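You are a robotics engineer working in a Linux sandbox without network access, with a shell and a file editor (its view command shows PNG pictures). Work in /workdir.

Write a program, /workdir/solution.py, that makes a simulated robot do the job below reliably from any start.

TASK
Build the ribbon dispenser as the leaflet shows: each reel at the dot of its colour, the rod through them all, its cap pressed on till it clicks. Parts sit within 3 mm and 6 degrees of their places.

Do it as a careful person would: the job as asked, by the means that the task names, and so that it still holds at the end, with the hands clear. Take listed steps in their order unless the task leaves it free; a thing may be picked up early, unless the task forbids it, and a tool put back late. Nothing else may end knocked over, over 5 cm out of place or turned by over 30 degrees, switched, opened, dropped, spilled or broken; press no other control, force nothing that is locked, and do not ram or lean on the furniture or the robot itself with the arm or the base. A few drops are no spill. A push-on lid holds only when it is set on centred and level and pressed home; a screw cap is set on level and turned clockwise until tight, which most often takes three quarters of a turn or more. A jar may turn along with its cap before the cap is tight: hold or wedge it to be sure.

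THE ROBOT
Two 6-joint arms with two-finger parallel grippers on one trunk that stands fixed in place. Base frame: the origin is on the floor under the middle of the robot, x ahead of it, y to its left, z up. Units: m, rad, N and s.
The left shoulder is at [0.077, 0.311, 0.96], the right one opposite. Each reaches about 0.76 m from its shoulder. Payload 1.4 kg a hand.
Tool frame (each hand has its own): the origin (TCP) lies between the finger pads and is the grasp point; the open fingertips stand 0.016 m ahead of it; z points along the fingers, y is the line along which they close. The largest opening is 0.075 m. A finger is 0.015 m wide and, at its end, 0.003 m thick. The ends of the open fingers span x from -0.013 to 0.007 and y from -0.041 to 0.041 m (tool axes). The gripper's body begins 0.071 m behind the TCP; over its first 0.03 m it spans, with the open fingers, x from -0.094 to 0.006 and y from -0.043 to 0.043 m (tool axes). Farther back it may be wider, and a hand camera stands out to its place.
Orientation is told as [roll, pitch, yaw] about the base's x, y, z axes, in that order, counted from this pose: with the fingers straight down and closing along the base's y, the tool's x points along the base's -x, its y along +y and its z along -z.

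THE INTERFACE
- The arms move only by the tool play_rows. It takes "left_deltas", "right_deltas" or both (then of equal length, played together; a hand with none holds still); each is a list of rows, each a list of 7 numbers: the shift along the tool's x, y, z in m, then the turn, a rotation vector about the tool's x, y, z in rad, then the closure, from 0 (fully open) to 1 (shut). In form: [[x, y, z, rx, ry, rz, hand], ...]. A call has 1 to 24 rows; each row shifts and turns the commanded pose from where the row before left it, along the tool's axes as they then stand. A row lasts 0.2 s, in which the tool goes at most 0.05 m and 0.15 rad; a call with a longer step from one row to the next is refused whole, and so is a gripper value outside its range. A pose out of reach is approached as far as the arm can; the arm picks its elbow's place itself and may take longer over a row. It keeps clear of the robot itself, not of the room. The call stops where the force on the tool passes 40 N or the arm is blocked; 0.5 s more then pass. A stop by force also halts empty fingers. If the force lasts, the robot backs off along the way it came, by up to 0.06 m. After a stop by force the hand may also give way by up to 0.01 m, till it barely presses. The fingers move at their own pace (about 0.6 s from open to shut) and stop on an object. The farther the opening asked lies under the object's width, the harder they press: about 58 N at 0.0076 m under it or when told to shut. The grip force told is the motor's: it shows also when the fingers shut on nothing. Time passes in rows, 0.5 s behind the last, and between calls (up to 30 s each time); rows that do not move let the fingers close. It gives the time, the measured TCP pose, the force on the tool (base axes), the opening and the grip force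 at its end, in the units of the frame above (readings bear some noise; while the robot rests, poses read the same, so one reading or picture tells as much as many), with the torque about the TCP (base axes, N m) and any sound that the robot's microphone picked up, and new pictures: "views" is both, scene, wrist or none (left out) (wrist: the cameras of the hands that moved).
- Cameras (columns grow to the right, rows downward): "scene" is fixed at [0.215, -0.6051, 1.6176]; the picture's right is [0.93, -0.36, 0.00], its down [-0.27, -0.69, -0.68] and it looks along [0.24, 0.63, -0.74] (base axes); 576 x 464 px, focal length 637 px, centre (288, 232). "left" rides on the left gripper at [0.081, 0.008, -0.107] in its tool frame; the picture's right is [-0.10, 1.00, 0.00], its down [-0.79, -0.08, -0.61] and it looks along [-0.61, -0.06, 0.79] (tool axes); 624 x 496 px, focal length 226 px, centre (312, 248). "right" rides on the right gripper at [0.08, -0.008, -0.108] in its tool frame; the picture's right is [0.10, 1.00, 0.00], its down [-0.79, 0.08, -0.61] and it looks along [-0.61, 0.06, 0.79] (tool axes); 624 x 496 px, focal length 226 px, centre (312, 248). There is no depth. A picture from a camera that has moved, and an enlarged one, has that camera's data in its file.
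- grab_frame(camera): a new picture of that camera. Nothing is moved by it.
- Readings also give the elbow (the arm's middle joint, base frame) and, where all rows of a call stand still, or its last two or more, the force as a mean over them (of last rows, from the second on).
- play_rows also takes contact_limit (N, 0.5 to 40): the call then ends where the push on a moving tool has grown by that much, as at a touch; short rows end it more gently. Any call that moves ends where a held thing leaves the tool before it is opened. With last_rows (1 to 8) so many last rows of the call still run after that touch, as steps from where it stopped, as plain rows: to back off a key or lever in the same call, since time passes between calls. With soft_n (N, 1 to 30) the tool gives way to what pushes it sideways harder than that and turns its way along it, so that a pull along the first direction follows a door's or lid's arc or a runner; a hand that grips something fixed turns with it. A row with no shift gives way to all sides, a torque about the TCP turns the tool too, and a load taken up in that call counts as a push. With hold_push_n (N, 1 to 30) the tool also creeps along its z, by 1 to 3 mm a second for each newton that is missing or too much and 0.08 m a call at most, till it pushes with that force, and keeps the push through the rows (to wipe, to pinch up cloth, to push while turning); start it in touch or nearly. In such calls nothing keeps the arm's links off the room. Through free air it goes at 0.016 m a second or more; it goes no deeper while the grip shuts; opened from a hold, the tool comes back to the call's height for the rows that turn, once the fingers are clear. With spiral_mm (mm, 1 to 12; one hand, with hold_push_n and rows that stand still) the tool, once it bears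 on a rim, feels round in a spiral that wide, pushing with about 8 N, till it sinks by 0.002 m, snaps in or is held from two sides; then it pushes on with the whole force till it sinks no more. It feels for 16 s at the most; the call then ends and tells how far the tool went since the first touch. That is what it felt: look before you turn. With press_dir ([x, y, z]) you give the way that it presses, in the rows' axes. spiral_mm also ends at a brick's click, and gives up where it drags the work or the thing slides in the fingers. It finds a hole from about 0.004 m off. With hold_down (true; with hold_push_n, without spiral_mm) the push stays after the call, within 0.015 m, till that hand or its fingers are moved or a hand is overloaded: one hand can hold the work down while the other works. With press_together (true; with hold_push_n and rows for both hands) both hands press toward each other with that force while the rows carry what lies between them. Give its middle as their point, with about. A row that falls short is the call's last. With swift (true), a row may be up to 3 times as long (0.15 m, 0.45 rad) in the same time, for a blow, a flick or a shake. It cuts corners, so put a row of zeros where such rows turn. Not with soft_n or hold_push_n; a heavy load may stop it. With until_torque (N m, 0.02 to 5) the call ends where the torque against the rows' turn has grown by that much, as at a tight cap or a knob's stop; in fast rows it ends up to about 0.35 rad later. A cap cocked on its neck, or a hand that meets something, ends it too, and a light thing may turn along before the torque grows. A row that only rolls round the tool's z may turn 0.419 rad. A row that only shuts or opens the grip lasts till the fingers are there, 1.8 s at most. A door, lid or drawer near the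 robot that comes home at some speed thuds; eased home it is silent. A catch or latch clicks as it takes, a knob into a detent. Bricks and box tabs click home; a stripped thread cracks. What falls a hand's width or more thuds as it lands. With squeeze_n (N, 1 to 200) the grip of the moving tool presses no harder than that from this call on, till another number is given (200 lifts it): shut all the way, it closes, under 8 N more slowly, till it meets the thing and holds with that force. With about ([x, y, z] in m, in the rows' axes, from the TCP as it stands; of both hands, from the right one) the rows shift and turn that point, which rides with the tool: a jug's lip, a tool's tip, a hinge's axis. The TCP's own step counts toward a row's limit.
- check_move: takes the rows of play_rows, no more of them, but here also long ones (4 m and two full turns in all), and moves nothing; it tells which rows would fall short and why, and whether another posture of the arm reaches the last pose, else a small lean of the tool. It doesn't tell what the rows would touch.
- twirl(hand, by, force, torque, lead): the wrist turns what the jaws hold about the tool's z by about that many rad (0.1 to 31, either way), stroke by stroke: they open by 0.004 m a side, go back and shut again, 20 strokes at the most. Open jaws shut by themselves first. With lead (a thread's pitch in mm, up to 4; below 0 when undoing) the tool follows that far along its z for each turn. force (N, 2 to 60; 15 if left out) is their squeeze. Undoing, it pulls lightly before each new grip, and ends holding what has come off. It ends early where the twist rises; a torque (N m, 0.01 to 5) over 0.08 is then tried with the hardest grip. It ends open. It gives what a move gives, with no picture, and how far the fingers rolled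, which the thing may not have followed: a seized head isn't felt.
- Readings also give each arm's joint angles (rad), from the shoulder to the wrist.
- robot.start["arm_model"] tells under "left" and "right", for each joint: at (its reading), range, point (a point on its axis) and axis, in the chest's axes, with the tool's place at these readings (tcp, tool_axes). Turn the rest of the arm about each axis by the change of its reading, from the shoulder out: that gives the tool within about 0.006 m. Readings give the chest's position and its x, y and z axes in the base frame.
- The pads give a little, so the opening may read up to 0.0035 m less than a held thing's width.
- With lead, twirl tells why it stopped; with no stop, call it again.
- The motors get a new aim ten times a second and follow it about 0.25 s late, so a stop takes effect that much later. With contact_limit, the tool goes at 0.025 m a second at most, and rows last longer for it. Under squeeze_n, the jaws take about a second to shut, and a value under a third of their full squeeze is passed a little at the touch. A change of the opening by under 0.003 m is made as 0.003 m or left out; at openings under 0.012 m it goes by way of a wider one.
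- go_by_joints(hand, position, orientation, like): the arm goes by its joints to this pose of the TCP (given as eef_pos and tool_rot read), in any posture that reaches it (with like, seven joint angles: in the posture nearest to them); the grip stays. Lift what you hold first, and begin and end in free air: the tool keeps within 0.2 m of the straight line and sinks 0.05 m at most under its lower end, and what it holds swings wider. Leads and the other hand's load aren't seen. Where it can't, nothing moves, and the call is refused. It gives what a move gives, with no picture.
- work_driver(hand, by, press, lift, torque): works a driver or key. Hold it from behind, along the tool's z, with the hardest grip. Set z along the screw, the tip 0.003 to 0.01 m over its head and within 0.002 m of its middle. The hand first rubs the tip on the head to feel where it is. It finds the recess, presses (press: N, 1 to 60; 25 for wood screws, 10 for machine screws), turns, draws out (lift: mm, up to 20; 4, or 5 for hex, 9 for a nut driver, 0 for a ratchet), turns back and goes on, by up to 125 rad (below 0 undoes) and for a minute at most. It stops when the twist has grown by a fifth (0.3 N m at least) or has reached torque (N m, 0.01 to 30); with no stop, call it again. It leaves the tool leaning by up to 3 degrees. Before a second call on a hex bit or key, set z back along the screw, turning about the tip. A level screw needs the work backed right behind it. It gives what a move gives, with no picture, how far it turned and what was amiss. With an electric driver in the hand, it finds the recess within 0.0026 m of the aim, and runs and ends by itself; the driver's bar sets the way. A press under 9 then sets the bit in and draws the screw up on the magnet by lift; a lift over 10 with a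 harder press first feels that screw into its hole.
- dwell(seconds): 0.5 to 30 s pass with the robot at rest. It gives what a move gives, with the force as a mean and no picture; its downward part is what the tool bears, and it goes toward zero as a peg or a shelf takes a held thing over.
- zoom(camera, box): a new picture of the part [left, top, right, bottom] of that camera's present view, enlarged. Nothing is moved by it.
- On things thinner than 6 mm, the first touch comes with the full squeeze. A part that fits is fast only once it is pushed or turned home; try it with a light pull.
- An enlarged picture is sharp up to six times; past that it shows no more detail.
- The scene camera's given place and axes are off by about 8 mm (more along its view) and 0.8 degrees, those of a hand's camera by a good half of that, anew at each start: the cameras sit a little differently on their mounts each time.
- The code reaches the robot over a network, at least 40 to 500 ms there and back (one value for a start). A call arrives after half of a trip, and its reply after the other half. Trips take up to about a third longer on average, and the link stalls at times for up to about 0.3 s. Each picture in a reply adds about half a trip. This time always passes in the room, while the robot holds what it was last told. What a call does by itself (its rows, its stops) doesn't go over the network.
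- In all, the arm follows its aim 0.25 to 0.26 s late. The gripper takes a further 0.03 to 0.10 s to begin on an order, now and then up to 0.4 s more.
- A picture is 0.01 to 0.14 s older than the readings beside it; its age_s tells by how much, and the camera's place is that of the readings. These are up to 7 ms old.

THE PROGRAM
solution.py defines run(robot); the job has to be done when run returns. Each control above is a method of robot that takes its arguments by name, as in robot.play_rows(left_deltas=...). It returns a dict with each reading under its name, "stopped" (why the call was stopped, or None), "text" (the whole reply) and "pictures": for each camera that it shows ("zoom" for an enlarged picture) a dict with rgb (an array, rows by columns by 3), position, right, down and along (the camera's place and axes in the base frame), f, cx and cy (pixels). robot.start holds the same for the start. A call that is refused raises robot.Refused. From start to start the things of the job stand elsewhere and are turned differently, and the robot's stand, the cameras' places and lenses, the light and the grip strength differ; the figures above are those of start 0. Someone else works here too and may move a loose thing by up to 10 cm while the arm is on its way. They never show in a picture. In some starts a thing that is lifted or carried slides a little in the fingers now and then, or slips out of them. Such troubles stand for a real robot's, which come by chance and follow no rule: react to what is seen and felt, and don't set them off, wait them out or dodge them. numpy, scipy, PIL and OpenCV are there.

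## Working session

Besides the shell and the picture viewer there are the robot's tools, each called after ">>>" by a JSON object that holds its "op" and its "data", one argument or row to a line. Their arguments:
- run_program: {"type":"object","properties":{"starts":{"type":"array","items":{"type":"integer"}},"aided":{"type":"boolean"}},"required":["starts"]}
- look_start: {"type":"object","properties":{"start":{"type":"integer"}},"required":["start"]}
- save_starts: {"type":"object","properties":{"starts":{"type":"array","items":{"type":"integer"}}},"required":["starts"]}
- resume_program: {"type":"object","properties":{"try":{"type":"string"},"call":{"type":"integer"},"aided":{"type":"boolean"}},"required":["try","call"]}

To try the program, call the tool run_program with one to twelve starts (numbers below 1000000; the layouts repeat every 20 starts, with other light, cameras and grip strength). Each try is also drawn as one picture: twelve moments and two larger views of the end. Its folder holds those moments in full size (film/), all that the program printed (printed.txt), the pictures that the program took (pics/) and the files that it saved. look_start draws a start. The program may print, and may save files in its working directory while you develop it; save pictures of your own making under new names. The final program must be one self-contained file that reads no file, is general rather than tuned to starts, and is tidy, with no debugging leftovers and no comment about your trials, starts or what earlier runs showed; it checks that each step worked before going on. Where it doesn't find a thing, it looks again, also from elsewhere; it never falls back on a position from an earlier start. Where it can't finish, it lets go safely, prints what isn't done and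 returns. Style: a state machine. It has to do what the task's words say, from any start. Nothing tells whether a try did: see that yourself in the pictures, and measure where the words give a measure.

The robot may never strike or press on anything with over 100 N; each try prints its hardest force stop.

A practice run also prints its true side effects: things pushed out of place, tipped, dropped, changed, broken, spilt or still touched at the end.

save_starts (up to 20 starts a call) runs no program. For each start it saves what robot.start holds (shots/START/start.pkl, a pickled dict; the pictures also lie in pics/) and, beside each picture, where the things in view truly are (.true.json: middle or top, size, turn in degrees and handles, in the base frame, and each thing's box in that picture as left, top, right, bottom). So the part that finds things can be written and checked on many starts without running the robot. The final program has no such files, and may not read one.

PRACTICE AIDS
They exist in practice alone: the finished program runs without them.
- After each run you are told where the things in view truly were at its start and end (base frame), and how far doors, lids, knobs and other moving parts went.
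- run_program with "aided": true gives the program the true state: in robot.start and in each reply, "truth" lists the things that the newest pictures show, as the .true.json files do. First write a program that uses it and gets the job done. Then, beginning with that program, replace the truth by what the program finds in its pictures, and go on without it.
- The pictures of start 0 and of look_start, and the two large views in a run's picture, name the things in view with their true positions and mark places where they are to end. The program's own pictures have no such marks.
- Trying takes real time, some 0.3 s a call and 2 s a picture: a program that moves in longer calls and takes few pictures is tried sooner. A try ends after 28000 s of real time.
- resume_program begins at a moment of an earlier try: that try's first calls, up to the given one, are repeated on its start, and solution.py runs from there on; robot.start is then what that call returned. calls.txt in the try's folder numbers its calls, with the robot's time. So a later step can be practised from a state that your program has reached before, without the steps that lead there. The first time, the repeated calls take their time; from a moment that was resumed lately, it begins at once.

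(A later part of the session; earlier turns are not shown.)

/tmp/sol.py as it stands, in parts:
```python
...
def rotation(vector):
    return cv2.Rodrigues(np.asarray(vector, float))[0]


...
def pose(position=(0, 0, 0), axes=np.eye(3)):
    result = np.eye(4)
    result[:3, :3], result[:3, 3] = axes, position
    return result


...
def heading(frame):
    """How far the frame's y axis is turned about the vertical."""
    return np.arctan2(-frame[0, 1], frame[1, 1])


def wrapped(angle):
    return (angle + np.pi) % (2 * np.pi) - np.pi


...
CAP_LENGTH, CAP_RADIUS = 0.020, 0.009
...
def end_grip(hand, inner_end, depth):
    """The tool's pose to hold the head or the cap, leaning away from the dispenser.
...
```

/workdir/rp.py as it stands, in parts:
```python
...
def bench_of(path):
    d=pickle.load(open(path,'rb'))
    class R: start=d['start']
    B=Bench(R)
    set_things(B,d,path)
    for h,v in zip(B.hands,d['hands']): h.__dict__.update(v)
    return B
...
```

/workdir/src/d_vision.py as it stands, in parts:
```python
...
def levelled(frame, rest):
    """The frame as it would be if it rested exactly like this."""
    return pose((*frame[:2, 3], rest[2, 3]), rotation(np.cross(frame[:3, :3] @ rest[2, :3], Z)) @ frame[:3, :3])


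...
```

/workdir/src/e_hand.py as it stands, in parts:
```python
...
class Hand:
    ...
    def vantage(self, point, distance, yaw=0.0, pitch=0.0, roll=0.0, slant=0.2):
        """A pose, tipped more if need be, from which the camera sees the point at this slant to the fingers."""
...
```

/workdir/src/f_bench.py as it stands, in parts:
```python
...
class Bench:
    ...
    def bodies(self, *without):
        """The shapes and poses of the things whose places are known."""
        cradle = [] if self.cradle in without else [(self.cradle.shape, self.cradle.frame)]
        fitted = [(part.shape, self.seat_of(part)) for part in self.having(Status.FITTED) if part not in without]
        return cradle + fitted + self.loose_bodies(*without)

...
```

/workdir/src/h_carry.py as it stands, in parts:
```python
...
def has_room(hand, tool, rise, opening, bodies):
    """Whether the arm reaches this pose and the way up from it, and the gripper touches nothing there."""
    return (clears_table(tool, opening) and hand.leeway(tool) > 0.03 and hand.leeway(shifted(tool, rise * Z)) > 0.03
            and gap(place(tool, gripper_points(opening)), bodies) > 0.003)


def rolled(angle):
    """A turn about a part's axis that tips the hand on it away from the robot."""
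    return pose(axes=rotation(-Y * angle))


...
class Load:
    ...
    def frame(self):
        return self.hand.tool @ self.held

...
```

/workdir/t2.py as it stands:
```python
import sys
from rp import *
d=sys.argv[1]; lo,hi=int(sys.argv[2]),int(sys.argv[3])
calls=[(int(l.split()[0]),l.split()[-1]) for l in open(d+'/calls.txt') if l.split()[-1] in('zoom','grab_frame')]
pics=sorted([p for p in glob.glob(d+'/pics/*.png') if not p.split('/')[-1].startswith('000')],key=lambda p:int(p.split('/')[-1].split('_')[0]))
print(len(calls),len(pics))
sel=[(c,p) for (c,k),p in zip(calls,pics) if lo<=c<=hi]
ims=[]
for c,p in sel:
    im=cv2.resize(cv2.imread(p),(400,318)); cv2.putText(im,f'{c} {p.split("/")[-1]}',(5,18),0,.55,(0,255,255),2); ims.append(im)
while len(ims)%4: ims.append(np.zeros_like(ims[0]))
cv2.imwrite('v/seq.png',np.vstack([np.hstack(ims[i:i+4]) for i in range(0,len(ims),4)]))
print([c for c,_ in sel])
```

View /workdir/v/seq.png

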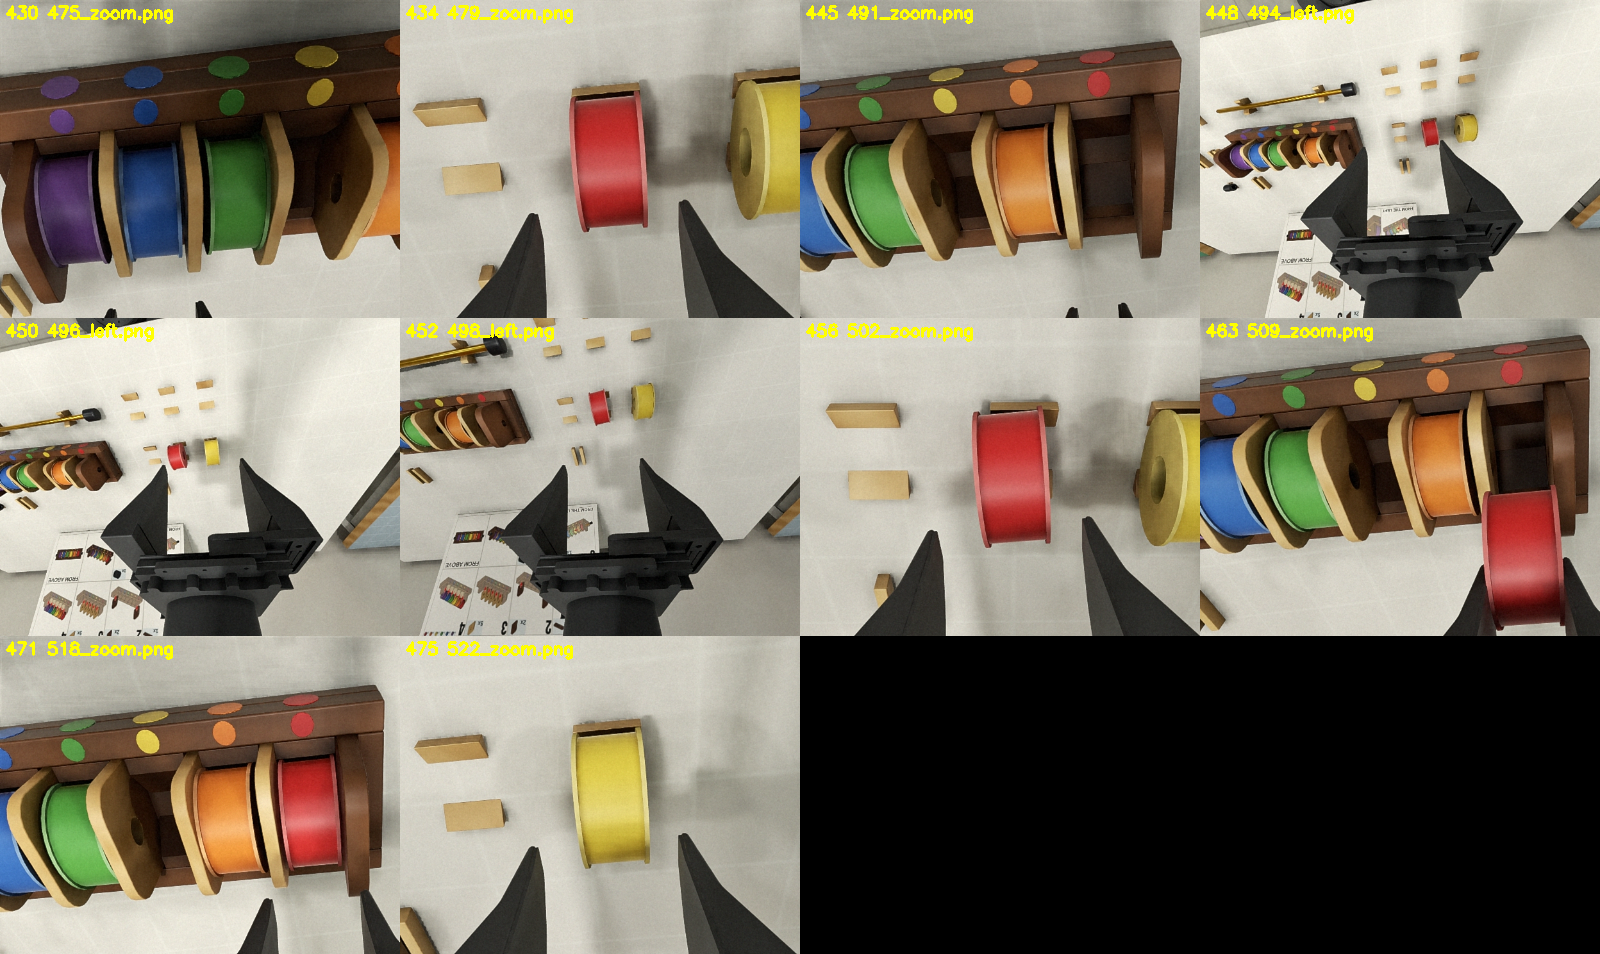

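>>> {"op": "run_program", "data": {
  "starts": [72,73,74,75,76,77,78,79,80,81,82,83]
}}

```text
start 72: the program ran to its end; ended at 1080 s after 708 calls; force stops 0; side effects: none; picture: runs/061_start72/film.png
truly, at the start (base frame, m): dispenser cradle middle [0.476, 0.028, 0.755], turned 132.0 degrees; end board middle [0.49, 0.24, 0.773], turned -90.0 degrees; end board middle [0.49, -0.14, 0.773], turned -90.0 degrees; divider middle [0.305, -0.14, 0.767], turned -90.0 degrees; divider middle [0.305, -0.195, 0.767], turned -90.0 degrees; divider middle [0.305, -0.25, 0.767], turned -90.0 degrees; divider middle [0.4, -0.17, 0.767], turned -90.0 degrees; divider middle [0.4, -0.225, 0.767], turned -90.0 degrees; red satin reel middle [0.4, 0.302, 0.765], turned 180.0 degrees; orange satin reel middle [0.305, 0.24, 0.765], turned 180.0 degrees; yellow satin reel middle [0.4, 0.364, 0.765], turned 180.0 degrees; green satin reel middle [0.305, 0.364, 0.765], turned 180.0 degrees; blue satin reel middle [0.4, 0.24, 0.765], turned 180.0 degrees; purple satin reel middle [0.305, 0.302, 0.765], turned 180.0 degrees; reel rod middle [0.305, 0.055, 0.756], turned -90.0 degrees; rod cap middle [0.49, -0.23, 0.749], turned 90.0 degrees
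truly, at the end (base frame, m): dispenser cradle middle [0.384, 0.015, 0.755], turned -89.0 degrees; end board middle [0.382, 0.119, 0.787], turned -89.0 degrees; end board middle [0.386, -0.089, 0.787], turned -89.0 degrees; divider middle [0.385, -0.053, 0.781], turned -89.0 degrees; divider middle [0.385, -0.019, 0.781], turned -89.0 degrees; divider middle [0.383, 0.015, 0.781], turned -89.0 degrees; divider middle [0.383, 0.05, 0.781], turned -89.0 degrees; divider middle [0.382, 0.084, 0.781], turned -89.0 degrees; red satin reel middle [0.382, 0.102, 0.783], turned -179.0 degrees; orange satin reel middle [0.383, 0.066, 0.782], turned 1.0 degrees; yellow satin reel middle [0.383, 0.033, 0.783], turned -179.0 degrees; green satin reel middle [0.384, -0.003, 0.783], turned -179.0 degrees; blue satin reel middle [0.385, -0.035, 0.782], turned -106.0 degrees; purple satin reel middle [0.385, -0.071, 0.783], turned 1.0 degrees; reel rod middle [0.384, 0.02, 0.782], turned -179.0 degrees; rod cap middle [0.387, -0.106, 0.782], turned 4.0 degrees
Setback: the cradle is not where it was.
The dispenser is built.

start 73: the program ran to its end; ended at 856 s after 614 calls; force stops 0; side effects: none; picture: runs/061_start73/film.png
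truly, at the start (base frame, m): dispenser cradle middle [0.476, 0.019, 0.755], turned -125.0 degrees; end board middle [0.49, 0.19, 0.773], turned -90.0 degrees; end board middle [0.49, -0.19, 0.773], turned -90.0 degrees; divider middle [0.305, -0.19, 0.767], turned -90.0 degrees; divider middle [0.305, -0.245, 0.767], turned -90.0 degrees; divider middle [0.305, -0.3, 0.767], turned -90.0 degrees; divider middle [0.4, -0.22, 0.767], turned -90.0 degrees; divider middle [0.4, -0.275, 0.767], turned -90.0 degrees; red satin reel middle [0.4, 0.252, 0.765], turned -180.0 degrees; orange satin reel middle [0.305, 0.19, 0.765], turned -180.0 degrees; yellow satin reel middle [0.4, 0.314, 0.765], turned -180.0 degrees; green satin reel middle [0.305, 0.314, 0.765], turned -180.0 degrees; blue satin reel middle [0.4, 0.19, 0.765], turned -180.0 degrees; purple satin reel middle [0.305, 0.252, 0.765], turned -180.0 degrees; reel rod middle [0.305, 0.005, 0.756], turned -90.0 degrees; rod cap middle [0.49, -0.28, 0.749], turned 90.0 degrees
truly, at the end (base frame, m): dispenser cradle middle [0.388, -0.019, 0.755], turned -90.0 degrees; end board middle [0.388, 0.086, 0.787], turned -90.0 degrees; end board middle [0.389, -0.124, 0.787], turned -90.0 degrees; divider middle [0.389, -0.088, 0.781], turned -90.0 degrees; divider middle [0.388, -0.053, 0.781], turned -90.0 degrees; divider middle [0.388, -0.019, 0.781], turned -90.0 degrees; divider middle [0.388, 0.015, 0.781], turned -90.0 degrees; divider middle [0.388, 0.05, 0.781], turned -90.0 degrees; red satin reel middle [0.388, 0.066, 0.783], turned -180.0 degrees; orange satin reel middle [0.388, 0.034, 0.782], turned -98.0 degrees; yellow satin reel middle [0.388, 0.0, 0.783], turned -180.0 degrees; green satin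 reel middle [0.388, -0.037, 0.783], turned -180.0 degrees; blue satin reel middle [0.388, -0.07, 0.782], turned -180.0 degrees; purple satin reel middle [0.388, -0.106, 0.783], turned 0.0 degrees; reel rod middle [0.389, -0.014, 0.782], turned 0.0 degrees; rod cap middle [0.389, -0.14, 0.782], turned 2.0 degrees
Setback: the cradle is not where it was.
The dispenser is built.

start 74: the program ran to its end; ended at 946 s after 630 calls; force stops 0; side effects: none; picture: runs/061_start74/film.png
truly, at the start (base frame, m): dispenser cradle middle [0.444, -0.009, 0.755], turned 63.0 degrees; end board middle [0.49, 0.19, 0.773], turned -90.0 degrees; end board middle [0.49, -0.19, 0.773], turned -90.0 degrees; divider middle [0.305, -0.19, 0.767], turned -90.0 degrees; divider middle [0.305, -0.245, 0.767], turned -90.0 degrees; divider middle [0.305, -0.3, 0.767], turned -90.0 degrees; divider middle [0.4, -0.22, 0.767], turned -90.0 degrees; divider middle [0.4, -0.275, 0.767], turned -90.0 degrees; red satin reel middle [0.4, 0.252, 0.765], turned 180.0 degrees; orange satin reel middle [0.305, 0.19, 0.765], turned 180.0 degrees; yellow satin reel middle [0.4, 0.314, 0.765], turned 180.0 degrees; green satin reel middle [0.305, 0.314, 0.765], turned 180.0 degrees; blue satin reel middle [0.4, 0.19, 0.765], turned 180.0 degrees; purple satin reel middle [0.305, 0.252, 0.765], turned 180.0 degrees; reel rod middle [0.305, 0.005, 0.756], turned -90.0 degrees; rod cap middle [0.49, -0.28, 0.749], turned 90.0 degrees
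truly, at the end (base frame, m): dispenser cradle middle [0.391, -0.015, 0.755], turned -91.0 degrees; end board middle [0.394, 0.089, 0.787], turned -91.0 degrees; end board middle [0.389, -0.12, 0.787], turned -91.0 degrees; divider middle [0.389, -0.084, 0.781], turned -91.0 degrees; divider middle [0.39, -0.05, 0.781], turned -91.0 degrees; divider middle [0.391, -0.015, 0.781], turned -91.0 degrees; divider middle [0.393, 0.019, 0.781], turned -91.0 degrees; divider middle [0.393, 0.053, 0.781], turned -91.0 degrees; red satin reel middle [0.393, 0.068, 0.783], turned 179.0 degrees; orange satin reel middle [0.393, 0.036, 0.782], turned -123.0 degrees; yellow satin reel middle [0.392, 0.002, 0.782], turned -139.0 degrees; green satin reel middle [0.391, -0.032, 0.782], turned -149.0 degrees; blue satin reel middle [0.39, -0.065, 0.782], turned 179.0 degrees; purple satin reel middle [0.389, -0.103, 0.782], turned -1.0 degrees; reel rod middle [0.392, -0.01, 0.782], turned 178.0 degrees; rod cap middle [0.388, -0.136, 0.782], turned 178.0 degrees
The dispenser is built.

start 75: the program ran to its end; ended at 1173 s after 784 calls; force stops 0; side effects: none; picture: runs/061_start75/film.png
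truly, at the start (base frame, m): dispenser cradle middle [0.5, 0.059, 0.755], turned -44.0 degrees; end board middle [0.54, 0.24, 0.773], turned -90.0 degrees; end board middle [0.54, -0.14, 0.773], turned -90.0 degrees; divider middle [0.355, -0.14, 0.767], turned -90.0 degrees; divider middle [0.355, -0.195, 0.767], turned -90.0 degrees; divider middle [0.355, -0.25, 0.767], turned -90.0 degrees; divider middle [0.45, -0.17, 0.767], turned -90.0 degrees; divider middle [0.45, -0.225, 0.767], turned -90.0 degrees; red satin reel middle [0.45, 0.302, 0.765], turned 180.0 degrees; orange satin reel middle [0.355, 0.24, 0.765], turned 180.0 degrees; yellow satin reel middle [0.45, 0.364, 0.765], turned 180.0 degrees; green satin reel middle [0.355, 0.364, 0.765], turned 180.0 degrees; blue satin reel middle [0.45, 0.24, 0.765], turned 180.0 degrees; purple satin reel middle [0.355, 0.302, 0.765], turned 180.0 degrees; reel rod middle [0.355, 0.055, 0.756], turned -90.0 degrees; rod cap middle [0.54, -0.23, 0.749], turned 90.0 degrees
truly, at the end (base frame, m): dispenser cradle middle [0.436, 0.028, 0.755], turned -88.0 degrees; end board middle [0.433, 0.132, 0.787], turned -88.0 degrees; end board middle [0.44, -0.076, 0.787], turned -88.0 degrees; divider middle [0.438, -0.04, 0.781], turned -88.0 degrees; divider middle [0.437, -0.006, 0.781], turned -88.0 degrees; divider middle [0.435, 0.029, 0.781], turned -88.0 degrees; divider middle [0.435, 0.063, 0.781], turned -88.0 degrees; divider middle [0.433, 0.097, 0.781], turned -88.0 degrees; red satin reel middle [0.433, 0.112, 0.783], turned -178.0 degrees; orange satin reel middle [0.434, 0.079, 0.782], turned -110.0 degrees; yellow satin reel middle [0.435, 0.046, 0.782], turned -110.0 degrees; green satin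 reel middle [0.437, 0.01, 0.783], turned -178.0 degrees; blue satin reel middle [0.438, -0.024, 0.783], turned 2.0 degrees; purple satin reel middle [0.439, -0.058, 0.783], turned 2.0 degrees; reel rod middle [0.437, 0.033, 0.782], turned -178.0 degrees; rod cap middle [0.44, -0.093, 0.782], turned 2.0 degrees
Setback: no hand can take the cap as it lies.
Setback: the cap is not where it was.
Setback: the cap is not where it was.
Setback: the cap is not between the fingers.
The dispenser is built.

start 76: the program ran to its end; ended at 947 s after 647 calls; force stops 0; side effects: none; picture: runs/061_start76/film.png
truly, at the start (base frame, m): dispenser cradle middle [0.484, 0.017, 0.755], turned -102.0 degrees; end board middle [0.54, 0.24, 0.773], turned -90.0 degrees; end board middle [0.54, -0.14, 0.773], turned -90.0 degrees; divider middle [0.355, -0.14, 0.767], turned -90.0 degrees; divider middle [0.355, -0.195, 0.767], turned -90.0 degrees; divider middle [0.355, -0.25, 0.767], turned -90.0 degrees; divider middle [0.45, -0.17, 0.767], turned -90.0 degrees; divider middle [0.45, -0.225, 0.767], turned -90.0 degrees; red satin reel middle [0.45, 0.302, 0.765], turned 180.0 degrees; orange satin reel middle [0.355, 0.24, 0.765], turned 180.0 degrees; yellow satin reel middle [0.45, 0.364, 0.765], turned 180.0 degrees; green satin reel middle [0.355, 0.364, 0.765], turned 180.0 degrees; blue satin reel middle [0.45, 0.24, 0.765], turned 180.0 degrees; purple satin reel middle [0.355, 0.302, 0.765], turned 180.0 degrees; reel rod middle [0.355, 0.055, 0.756], turned -90.0 degrees; rod cap middle [0.54, -0.23, 0.749], turned 90.0 degrees
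truly, at the end (base frame, m): dispenser cradle middle [0.441, 0.01, 0.755], turned -93.0 degrees; end board middle [0.448, 0.114, 0.787], turned -93.0 degrees; end board middle [0.436, -0.094, 0.787], turned -93.0 degrees; divider middle [0.437, -0.058, 0.781], turned -93.0 degrees; divider middle [0.439, -0.024, 0.781], turned -93.0 degrees; divider middle [0.441, 0.01, 0.781], turned -93.0 degrees; divider middle [0.443, 0.045, 0.781], turned -93.0 degrees; divider middle [0.445, 0.079, 0.781], turned -93.0 degrees; red satin reel middle [0.446, 0.095, 0.783], turned 177.0 degrees; orange satin reel middle [0.444, 0.061, 0.783], turned 177.0 degrees; yellow satin reel middle [0.442, 0.027, 0.783], turned -3.0 degrees; green satin reel middle [0.44, -0.008, 0.782], turned -124.0 degrees; blue satin reel middle [0.438, -0.041, 0.783], turned -3.0 degrees; purple satin reel middle [0.436, -0.077, 0.783], turned -3.0 degrees; reel rod middle [0.443, 0.015, 0.782], turned 177.0 degrees; rod cap middle [0.436, -0.11, 0.782], turned 177.0 degrees
The dispenser is built.

start 77: the program ran to its end; ended at 1094 s after 624 calls; force stops 0; side effects: none; picture: runs/061_start77/film.png
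truly, at the start (base frame, m): dispenser cradle middle [0.467, 0.018, 0.755], turned 62.0 degrees; end board middle [0.49, 0.19, 0.773], turned -90.0 degrees; end board middle [0.49, -0.19, 0.773], turned -90.0 degrees; divider middle [0.305, -0.19, 0.767], turned -90.0 degrees; divider middle [0.305, -0.245, 0.767], turned -90.0 degrees; divider middle [0.305, -0.3, 0.767], turned -90.0 degrees; divider middle [0.4, -0.22, 0.767], turned -90.0 degrees; divider middle [0.4, -0.275, 0.767], turned -90.0 degrees; red satin reel middle [0.4, 0.252, 0.765], turned 180.0 degrees; orange satin reel middle [0.305, 0.19, 0.765], turned 180.0 degrees; yellow satin reel middle [0.4, 0.314, 0.765], turned 180.0 degrees; green satin reel middle [0.305, 0.314, 0.765], turned 180.0 degrees; blue satin reel middle [0.4, 0.19, 0.765], turned 180.0 degrees; purple satin reel middle [0.305, 0.252, 0.765], turned 180.0 degrees; reel rod middle [0.305, 0.005, 0.756], turned -90.0 degrees; rod cap middle [0.49, -0.28, 0.749], turned 90.0 degrees
truly, at the end (base frame, m): dispenser cradle middle [0.391, -0.005, 0.755], turned -91.0 degrees; end board middle [0.392, 0.1, 0.787], turned -91.0 degrees; end board middle [0.389, -0.109, 0.787], turned -91.0 degrees; divider middle [0.39, -0.073, 0.781], turned -91.0 degrees; divider middle [0.39, -0.039, 0.781], turned -91.0 degrees; divider middle [0.391, -0.005, 0.781], turned -91.0 degrees; divider middle [0.392, 0.03, 0.781], turned -91.0 degrees; divider middle [0.391, 0.064, 0.781], turned -91.0 degrees; red satin reel middle [0.392, 0.083, 0.783], turned 179.0 degrees; orange satin reel middle [0.392, 0.046, 0.783], turned 179.0 degrees; yellow satin reel middle [0.391, 0.013, 0.783], turned -1.0 degrees; green satin reel middle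 [0.39, -0.023, 0.783], turned 179.0 degrees; blue satin reel middle [0.39, -0.055, 0.782], turned -108.0 degrees; purple satin reel middle [0.389, -0.091, 0.783], turned -1.0 degrees; reel rod middle [0.392, 0.001, 0.782], turned 179.0 degrees; rod cap middle [0.389, -0.125, 0.782], turned 178.0 degrees
The dispenser is built.

start 78: the program ran to its end; ended at 847 s after 608 calls; force stops 0; side effects: none; picture: runs/061_start78/film.png
truly, at the start (base frame, m): dispenser cradle middle [0.41, 0.098, 0.755], turned 171.0 degrees; end board middle [0.44, 0.19, 0.773], turned -90.0 degrees; end board middle [0.44, -0.19, 0.773], turned -90.0 degrees; divider middle [0.255, -0.19, 0.767], turned -90.0 degrees; divider middle [0.255, -0.245, 0.767], turned -90.0 degrees; divider middle [0.255, -0.3, 0.767], turned -90.0 degrees; divider middle [0.35, -0.22, 0.767], turned -90.0 degrees; divider middle [0.35, -0.275, 0.767], turned -90.0 degrees; red satin reel middle [0.35, 0.252, 0.765], turned -180.0 degrees; orange satin reel middle [0.255, 0.19, 0.765], turned -180.0 degrees; yellow satin reel middle [0.35, 0.314, 0.765], turned -180.0 degrees; green satin reel middle [0.255, 0.314, 0.765], turned -180.0 degrees; blue satin reel middle [0.35, 0.19, 0.765], turned -180.0 degrees; purple satin reel middle [0.255, 0.252, 0.765], turned -180.0 degrees; reel rod middle [0.255, 0.005, 0.756], turned -90.0 degrees; rod cap middle [0.44, -0.28, 0.749], turned 90.0 degrees
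truly, at the end (base frame, m): dispenser cradle middle [0.354, 0.003, 0.755], turned -86.0 degrees; end board middle [0.346, 0.107, 0.787], turned -86.0 degrees; end board middle [0.363, -0.101, 0.787], turned -86.0 degrees; divider middle [0.36, -0.066, 0.781], turned -86.0 degrees; divider middle [0.357, -0.031, 0.781], turned -86.0 degrees; divider middle [0.354, 0.003, 0.781], turned -85.0 degrees; divider middle [0.352, 0.037, 0.781], turned -86.0 degrees; divider middle [0.349, 0.071, 0.781], turned -86.0 degrees; red satin reel middle [0.348, 0.087, 0.783], turned -176.0 degrees; orange satin reel middle [0.35, 0.056, 0.782], turned -176.0 degrees; yellow satin reel middle [0.353, 0.021, 0.783], turned -176.0 degrees; green satin reel middle [0.355, -0.014, 0.783], turned -176.0 degrees; blue satin reel middle [0.358, -0.048, 0.783], turned 4.0 degrees; purple satin reel middle [0.361, -0.084, 0.783], turned 4.0 degrees; reel rod middle [0.354, 0.007, 0.782], turned 4.0 degrees; rod cap middle [0.363, -0.118, 0.782], turned -176.0 degrees
The dispenser is built.

start 79: the program ran to its end; ended at 924 s after 643 calls; force stops 0; side effects: none; picture: runs/061_start79/film.png
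truly, at the start (base frame, m): dispenser cradle middle [0.577, -0.008, 0.755], turned -80.0 degrees; end board middle [0.54, 0.19, 0.773], turned -90.0 degrees; end board middle [0.54, -0.19, 0.773], turned -90.0 degrees; divider middle [0.355, -0.19, 0.767], turned -90.0 degrees; divider middle [0.355, -0.245, 0.767], turned -90.0 degrees; divider middle [0.355, -0.3, 0.767], turned -90.0 degrees; divider middle [0.45, -0.22, 0.767], turned -90.0 degrees; divider middle [0.45, -0.275, 0.767], turned -90.0 degrees; red satin reel middle [0.45, 0.252, 0.765], turned 180.0 degrees; orange satin reel middle [0.355, 0.19, 0.765], turned 180.0 degrees; yellow satin reel middle [0.45, 0.314, 0.765], turned 180.0 degrees; green satin reel middle [0.355, 0.314, 0.765], turned 180.0 degrees; blue satin reel middle [0.45, 0.19, 0.765], turned 180.0 degrees; purple satin reel middle [0.355, 0.252, 0.765], turned 180.0 degrees; reel rod middle [0.355, 0.005, 0.756], turned -90.0 degrees; rod cap middle [0.54, -0.28, 0.749], turned 90.0 degrees
truly, at the end (base frame, m): dispenser cradle middle [0.436, -0.007, 0.755], turned -93.0 degrees; end board middle [0.441, 0.098, 0.787], turned -93.0 degrees; end board middle [0.432, -0.111, 0.787], turned -93.0 degrees; divider middle [0.433, -0.075, 0.781], turned -93.0 degrees; divider middle [0.434, -0.041, 0.781], turned -93.0 degrees; divider middle [0.435, -0.007, 0.781], turned -93.0 degrees; divider middle [0.437, 0.028, 0.781], turned -93.0 degrees; divider middle [0.439, 0.062, 0.781], turned -93.0 degrees; red satin reel middle [0.44, 0.079, 0.783], turned 177.0 degrees; orange satin reel middle [0.438, 0.044, 0.782], turned 177.0 degrees; yellow satin reel middle [0.437, 0.01, 0.782], turned -120.0 degrees; green satin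 reel middle [0.435, -0.023, 0.783], turned 177.0 degrees; blue satin reel middle [0.434, -0.059, 0.783], turned -3.0 degrees; purple satin reel middle [0.432, -0.092, 0.783], turned -3.0 degrees; reel rod middle [0.437, -0.003, 0.782], turned 177.0 degrees; rod cap middle [0.432, -0.129, 0.782], turned 177.0 degrees
The dispenser is built.

start 80: the program ran to its end; ended at 1254 s after 874 calls; force stops 0; side effects: none; picture: runs/061_start80/film.png
truly, at the start (base frame, m): dispenser cradle middle [0.587, 0.017, 0.755], turned 78.0 degrees; end board middle [0.64, 0.24, 0.773], turned -90.0 degrees; end board middle [0.64, -0.14, 0.773], turned -90.0 degrees; divider middle [0.455, -0.14, 0.767], turned -90.0 degrees; divider middle [0.455, -0.195, 0.767], turned -90.0 degrees; divider middle [0.455, -0.25, 0.767], turned -90.0 degrees; divider middle [0.55, -0.17, 0.767], turned -90.0 degrees; divider middle [0.55, -0.225, 0.767], turned -90.0 degrees; red satin reel middle [0.55, 0.302, 0.765], turned 180.0 degrees; orange satin reel middle [0.455, 0.24, 0.765], turned 180.0 degrees; yellow satin reel middle [0.55, 0.364, 0.765], turned 180.0 degrees; green satin reel middle [0.455, 0.364, 0.765], turned 180.0 degrees; blue satin reel middle [0.55, 0.24, 0.765], turned 180.0 degrees; purple satin reel middle [0.455, 0.302, 0.765], turned 180.0 degrees; reel rod middle [0.455, 0.055, 0.756], turned -90.0 degrees; rod cap middle [0.64, -0.23, 0.749], turned 90.0 degrees
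truly, at the end (base frame, m): dispenser cradle middle [0.539, 0.022, 0.755], turned -88.0 degrees; end board middle [0.536, 0.126, 0.787], turned -88.0 degrees; end board middle [0.543, -0.082, 0.787], turned -88.0 degrees; divider middle [0.541, -0.047, 0.781], turned -88.0 degrees; divider middle [0.541, -0.012, 0.781], turned -88.0 degrees; divider middle [0.539, 0.022, 0.781], turned -88.0 degrees; divider middle [0.538, 0.056, 0.781], turned -88.0 degrees; divider middle [0.537, 0.091, 0.781], turned -88.0 degrees; red satin reel middle [0.536, 0.109, 0.783], turned -178.0 degrees; orange satin reel middle [0.537, 0.074, 0.783], turned 2.0 degrees; yellow satin reel middle [0.539, 0.04, 0.783], turned 2.0 degrees; green satin reel middle [0.54, 0.003, 0.783], turned 2.0 degrees; blue satin reel middle [0.541, -0.028, 0.783], turned 2.0 degrees; purple satin reel middle [0.542, -0.064, 0.782], turned 2.0 degrees; reel rod middle [0.54, 0.027, 0.782], turned 2.0 degrees; rod cap middle [0.544, -0.098, 0.782], turned 2.0 degrees
Setback: no hand can take the cap as it lies.
The dispenser is built.

start 81: the program ran to its end; ended at 1008 s after 675 calls; force stops 0; side effects: none; picture: runs/061_start81/film.png
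truly, at the start (base frame, m): dispenser cradle middle [0.526, 0.102, 0.755], turned 14.0 degrees; end board middle [0.54, 0.24, 0.773], turned -90.0 degrees; end board middle [0.54, -0.14, 0.773], turned -90.0 degrees; divider middle [0.355, -0.14, 0.767], turned -90.0 degrees; divider middle [0.355, -0.195, 0.767], turned -90.0 degrees; divider middle [0.355, -0.25, 0.767], turned -90.0 degrees; divider middle [0.45, -0.17, 0.767], turned -90.0 degrees; divider middle [0.45, -0.225, 0.767], turned -90.0 degrees; red satin reel middle [0.45, 0.302, 0.765], turned 180.0 degrees; orange satin reel middle [0.355, 0.24, 0.765], turned 180.0 degrees; yellow satin reel middle [0.45, 0.364, 0.765], turned 180.0 degrees; green satin reel middle [0.355, 0.364, 0.765], turned 180.0 degrees; blue satin reel middle [0.45, 0.24, 0.765], turned 180.0 degrees; purple satin reel middle [0.355, 0.302, 0.765], turned 180.0 degrees; reel rod middle [0.355, 0.055, 0.756], turned -90.0 degrees; rod cap middle [0.54, -0.23, 0.749], turned 90.0 degrees
truly, at the end (base frame, m): dispenser cradle middle [0.436, 0.017, 0.755], turned -90.0 degrees; end board middle [0.437, 0.122, 0.787], turned -90.0 degrees; end board middle [0.437, -0.087, 0.787], turned -90.0 degrees; divider middle [0.436, -0.051, 0.781], turned -90.0 degrees; divider middle [0.436, -0.017, 0.781], turned -90.0 degrees; divider middle [0.437, 0.017, 0.781], turned -90.0 degrees; divider middle [0.436, 0.052, 0.781], turned -90.0 degrees; divider middle [0.436, 0.086, 0.781], turned -90.0 degrees; red satin reel middle [0.437, 0.103, 0.782], turned -171.0 degrees; orange satin reel middle [0.437, 0.07, 0.782], turned 180.0 degrees; yellow satin reel middle [0.437, 0.033, 0.782], turned 180.0 degrees; green satin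 reel middle [0.436, 0.001, 0.783], turned 0.0 degrees; blue satin reel middle [0.436, -0.034, 0.783], turned 0.0 degrees; purple satin reel middle [0.436, -0.069, 0.783], turned 0.0 degrees; reel rod middle [0.437, 0.021, 0.782], turned 180.0 degrees; rod cap middle [0.437, -0.104, 0.782], turned 179.0 degrees
The dispenser is built.

start 82: the program ran to its end; ended at 883 s after 603 calls; force stops 0; side effects: none; picture: runs/061_start82/film.png
truly, at the start (base frame, m): dispenser cradle middle [0.431, 0.014, 0.755], turned -42.0 degrees; end board middle [0.44, 0.24, 0.773], turned -90.0 degrees; end board middle [0.44, -0.14, 0.773], turned -90.0 degrees; divider middle [0.255, -0.14, 0.767], turned -90.0 degrees; divider middle [0.255, -0.195, 0.767], turned -90.0 degrees; divider middle [0.255, -0.25, 0.767], turned -90.0 degrees; divider middle [0.35, -0.17, 0.767], turned -90.0 degrees; divider middle [0.35, -0.225, 0.767], turned -90.0 degrees; red satin reel middle [0.35, 0.302, 0.765], turned 180.0 degrees; orange satin reel middle [0.255, 0.24, 0.765], turned 180.0 degrees; yellow satin reel middle [0.35, 0.364, 0.765], turned 180.0 degrees; green satin reel middle [0.255, 0.364, 0.765], turned 180.0 degrees; blue satin reel middle [0.35, 0.24, 0.765], turned 180.0 degrees; purple satin reel middle [0.255, 0.302, 0.765], turned 180.0 degrees; reel rod middle [0.255, 0.055, 0.756], turned -90.0 degrees; rod cap middle [0.44, -0.23, 0.749], turned 90.0 degrees
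truly, at the end (base frame, m): dispenser cradle middle [0.351, 0.021, 0.755], turned -90.0 degrees; end board middle [0.351, 0.126, 0.787], turned -90.0 degrees; end board middle [0.352, -0.083, 0.787], turned -90.0 degrees; divider middle [0.352, -0.048, 0.781], turned -89.0 degrees; divider middle [0.352, -0.013, 0.781], turned -90.0 degrees; divider middle [0.352, 0.021, 0.781], turned -90.0 degrees; divider middle [0.351, 0.056, 0.781], turned -90.0 degrees; divider middle [0.351, 0.09, 0.781], turned -90.0 degrees; red satin reel middle [0.351, 0.105, 0.783], turned 0.0 degrees; orange satin reel middle [0.351, 0.071, 0.782], turned 0.0 degrees; yellow satin reel middle [0.351, 0.037, 0.783], turned -180.0 degrees; green satin reel middle [0.352, 0.004, 0.783], turned -180.0 degrees; blue satin reel middle [0.352, -0.03, 0.782], turned -82.0 degrees; purple satin reel middle [0.352, -0.065, 0.783], turned -180.0 degrees; reel rod middle [0.351, 0.025, 0.782], turned -180.0 degrees; rod cap middle [0.352, -0.1, 0.782], turned 180.0 degrees
The dispenser is built.

start 83: the program ran to its end; ended at 1247 s after 676 calls; force stops 0; side effects: none; picture: runs/061_start83/film.png
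truly, at the start (base frame, m): dispenser cradle middle [0.531, 0.042, 0.755], turned 55.0 degrees; end board middle [0.54, 0.24, 0.773], turned -90.0 degrees; end board middle [0.54, -0.14, 0.773], turned -90.0 degrees; divider middle [0.355, -0.14, 0.767], turned -90.0 degrees; divider middle [0.355, -0.195, 0.767], turned -90.0 degrees; divider middle [0.355, -0.25, 0.767], turned -90.0 degrees; divider middle [0.45, -0.17, 0.767], turned -90.0 degrees; divider middle [0.45, -0.225, 0.767], turned -90.0 degrees; red satin reel middle [0.45, 0.302, 0.765], turned 180.0 degrees; orange satin reel middle [0.355, 0.24, 0.765], turned 180.0 degrees; yellow satin reel middle [0.45, 0.364, 0.765], turned 180.0 degrees; green satin reel middle [0.355, 0.364, 0.765], turned 180.0 degrees; blue satin reel middle [0.45, 0.24, 0.765], turned 180.0 degrees; purple satin reel middle [0.355, 0.302, 0.765], turned 180.0 degrees; reel rod middle [0.355, 0.055, 0.756], turned -90.0 degrees; rod cap middle [0.54, -0.23, 0.749], turned 90.0 degrees
truly, at the end (base frame, m): dispenser cradle middle [0.44, 0.017, 0.755], turned -92.0 degrees; end board middle [0.445, 0.122, 0.787], turned -92.0 degrees; end board middle [0.437, -0.087, 0.787], turned -92.0 degrees; divider middle [0.438, -0.051, 0.781], turned -92.0 degrees; divider middle [0.44, -0.017, 0.781], turned -92.0 degrees; divider middle [0.441, 0.017, 0.781], turned -92.0 degrees; divider middle [0.442, 0.052, 0.781], turned -92.0 degrees; divider middle [0.443, 0.086, 0.781], turned -92.0 degrees; red satin reel middle [0.443, 0.103, 0.782], turned -136.0 degrees; orange satin reel middle [0.442, 0.068, 0.782], turned 178.0 degrees; yellow satin reel middle [0.441, 0.037, 0.782], turned -101.0 degrees; green satin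 reel middle [0.44, 0.002, 0.782], turned -105.0 degrees; blue satin reel middle [0.439, -0.035, 0.783], turned -2.0 degrees; purple satin reel middle [0.437, -0.069, 0.782], turned -2.0 degrees; reel rod middle [0.442, 0.022, 0.782], turned 178.0 degrees; rod cap middle [0.437, -0.104, 0.782], turned 177.0 degrees
The dispenser is built.
```

```bash
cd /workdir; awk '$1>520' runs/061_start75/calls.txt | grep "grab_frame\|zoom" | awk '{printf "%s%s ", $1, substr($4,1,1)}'
```

```text
527z 533z 541z 552z 556z 572z 575z 576z 582z 584z 586z 589z 591z 593z 595z 597z 599z 602z 605z 607z 609z 612z 615z 624z 658g 660g 662g 664z 667g 669g 671g 673z 676g 678g 680g 682z 687z 697g 699g 701g 703z 708z 718z 726z 735z 737z 744z 755z 758z 761z 765z 766z 767z 768z 769z 770z 771z 772z 775z 776z 777z 780z 781z 782z 783z 
```

```bash
cd /workdir && python3 t2.py runs/061_start75 615 718
```

```text
144 144
[615, 624, 658, 660, 662, 664, 667, 669, 671, 673, 676, 678, 680, 682, 687, 697, 699, 701, 703, 708, 718]
```

View /workdir/v/seq.png

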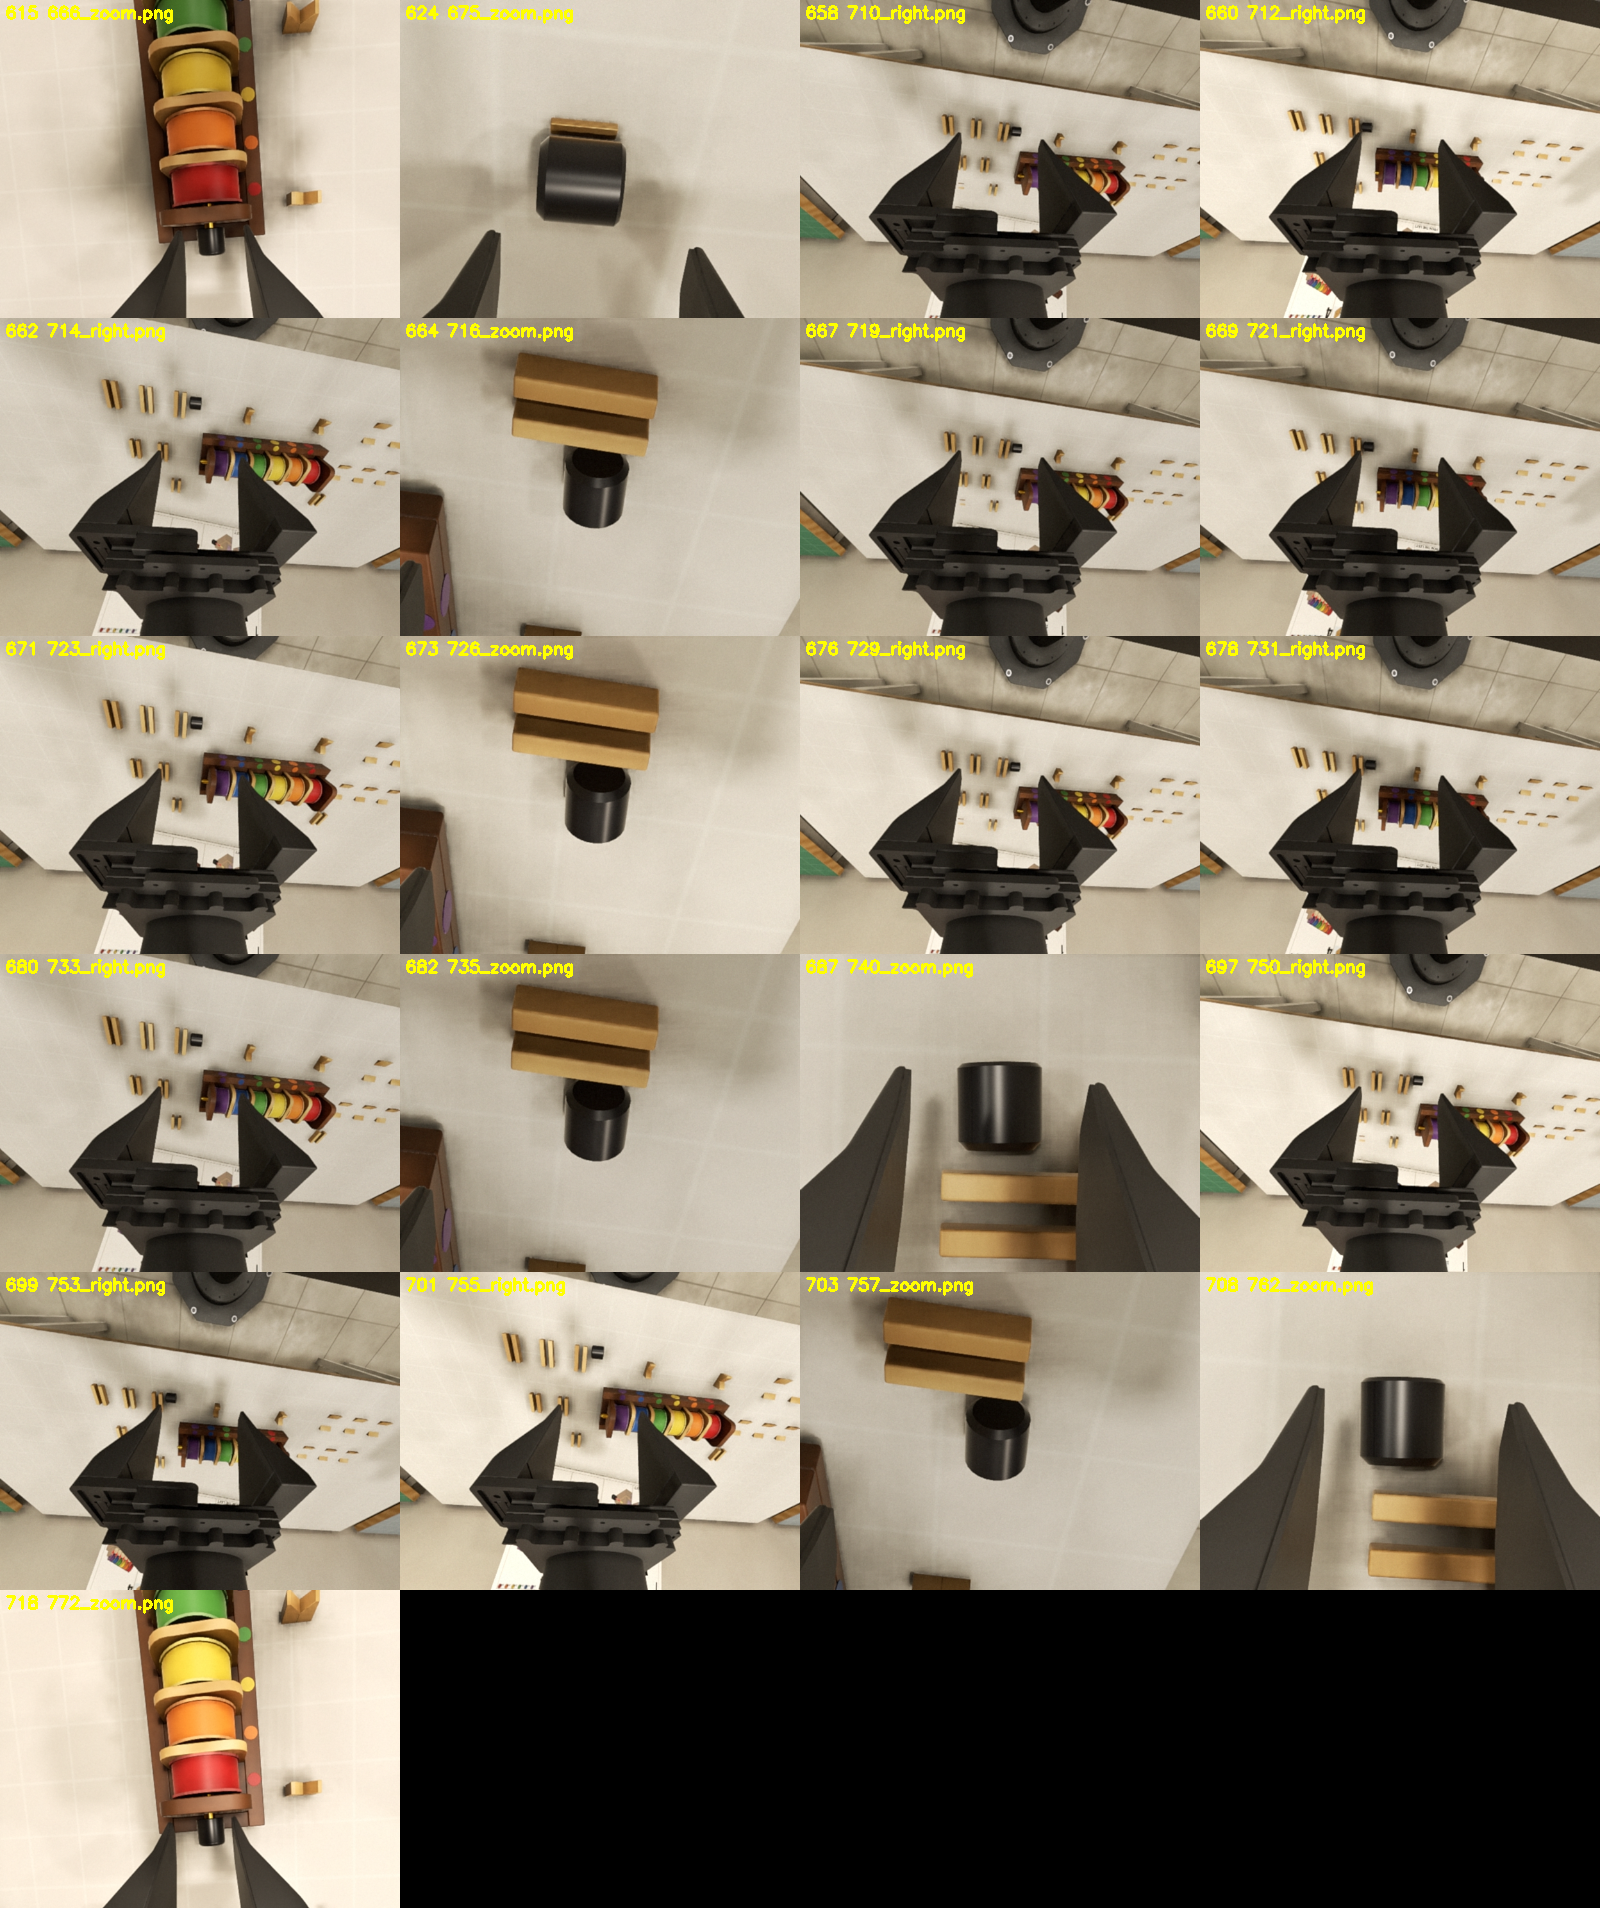

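```bash
cd /workdir && cat > t3.py <<'EOF'
from rp import *
for d in ('041_start41','041_start15','041_start16','041_start20'):
    p=glob.glob(f'runs/{d}/state_fit_cap*')[0]
    B=bench_of(p); cap=B.cap; hand=B.right
    print(d,cap.frame[:3,3],round(heading(cap.frame),2))
    for dx in (0,0.01,0.02):
      for dh in (-0.1,0,0.1):
        f=pose(cap.frame[:3,3]+dx*X,rotation(Z*dh))
        out=[]
        for end in (1,-1):
            yaw=wrapped(heading(f)-end*np.pi/2)
            out.append(''.join('x' if hand.vantage(f[:3,3],0.24,yaw,0.35,r*end,slant=0.4) is not None else '.' for r in (0,.2,.4,.6,-.2,-.4)))
        grip=end_grip(hand,CAP_LENGTH/2,0.004)
        pick=''.join('x' if has_room(hand,cap.levelled(f)@rolled(r)@grip,0.04,0.034,B.bodies(cap)) else '.' for r in (0,.05,.1))
        print('  ',dx,dh,out,'pick',pick)
EOF
python3 t3.py
```

```text
041_start41 [ 0.54 -0.21  0.75] 0.02
   0 -0.1 ['.xxx..', 'xxxx..'] pick xxx
   0 0 ['.xxx..', 'xxxx..'] pick xxx
   0 0.1 ['.xxx..', 'xxxx..'] pick xxx
   0.01 -0.1 ['.xxx..', 'xxxx..'] pick xxx
   0.01 0 ['.xxx..', 'xxxx..'] pick xxx
   0.01 0.1 ['.xxx..', 'xxxx..'] pick xxx
   0.02 -0.1 ['.xxx..', 'xxxx..'] pick xxx
   0.02 0 ['.xxx..', 'xxxx..'] pick xxx
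   0.02 0.1 ['.xxx..', 'xxxx..'] pick .xx
041_start15 [ 0.52 -0.27  0.75] -0.04
   0 -0.1 ['.xxx..', '.xxx..'] pick xxx
   0 0 ['.xxx..', '.xxx..'] pick .xx
   0 0.1 ['.xxx..', '.xxx..'] pick ...
   0.01 -0.1 ['.xxx..', '.xxx..'] pick xxx
   0.01 0 ['.xxx..', '.xxx..'] pick ..x
   0.01 0.1 ['.xxx..', '.xxx..'] pick ...
   0.02 -0.1 ['.xxx..', '.xxx..'] pick .xx
   0.02 0 ['.xxx..', '.xxx..'] pick ...
   0.02 0.1 ['.xxx..', '.xxx..'] pick ...
041_start16 [ 0.55 -0.23  0.75] 0.05
   0 -0.1 ['.xxx..', 'xxxx..'] pick xxx
   0 0 ['.xxx..', 'xxxx..'] pick xxx
   0 0.1 ['.xxx..', 'xxxx..'] pick xxx
   0.01 -0.1 ['.xxx..', 'xxxx..'] pick xxx
   0.01 0 ['.xxx..', 'xxxx..'] pick xxx
   0.01 0.1 ['.xxx..', 'xxxx..'] pick xxx
   0.02 -0.1 ['.xxx..', 'xxxx..'] pick xxx
   0.02 0 ['.xxx..', 'xxxx..'] pick xxx
   0.02 0.1 ['.xxx..', 'xxxx..'] pick .xx
041_start20 [ 0.44 -0.3   0.75] 0.01
   0 -0.1 ['xxxx..', 'xxxxx.'] pick xxx
   0 0 ['xxxx..', 'xxxxx.'] pick xxx
   0 0.1 ['xxxxx.', 'xxxxx.'] pick xxx
   0.01 -0.1 ['xxxx..', 'xxxxx.'] pick xxx
   0.01 0 ['xxxx..', 'xxxxx.'] pick xxx
   0.01 0.1 ['xxxxx.', 'xxxx..'] pick xxx
   0.02 -0.1 ['xxxx..', 'xxxxx.'] pick xxx
   0.02 0 ['xxxx..', 'xxxx..'] pick xxx
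   0.02 0.1 ['xxxx..', 'xxxx..'] pick xxx
```

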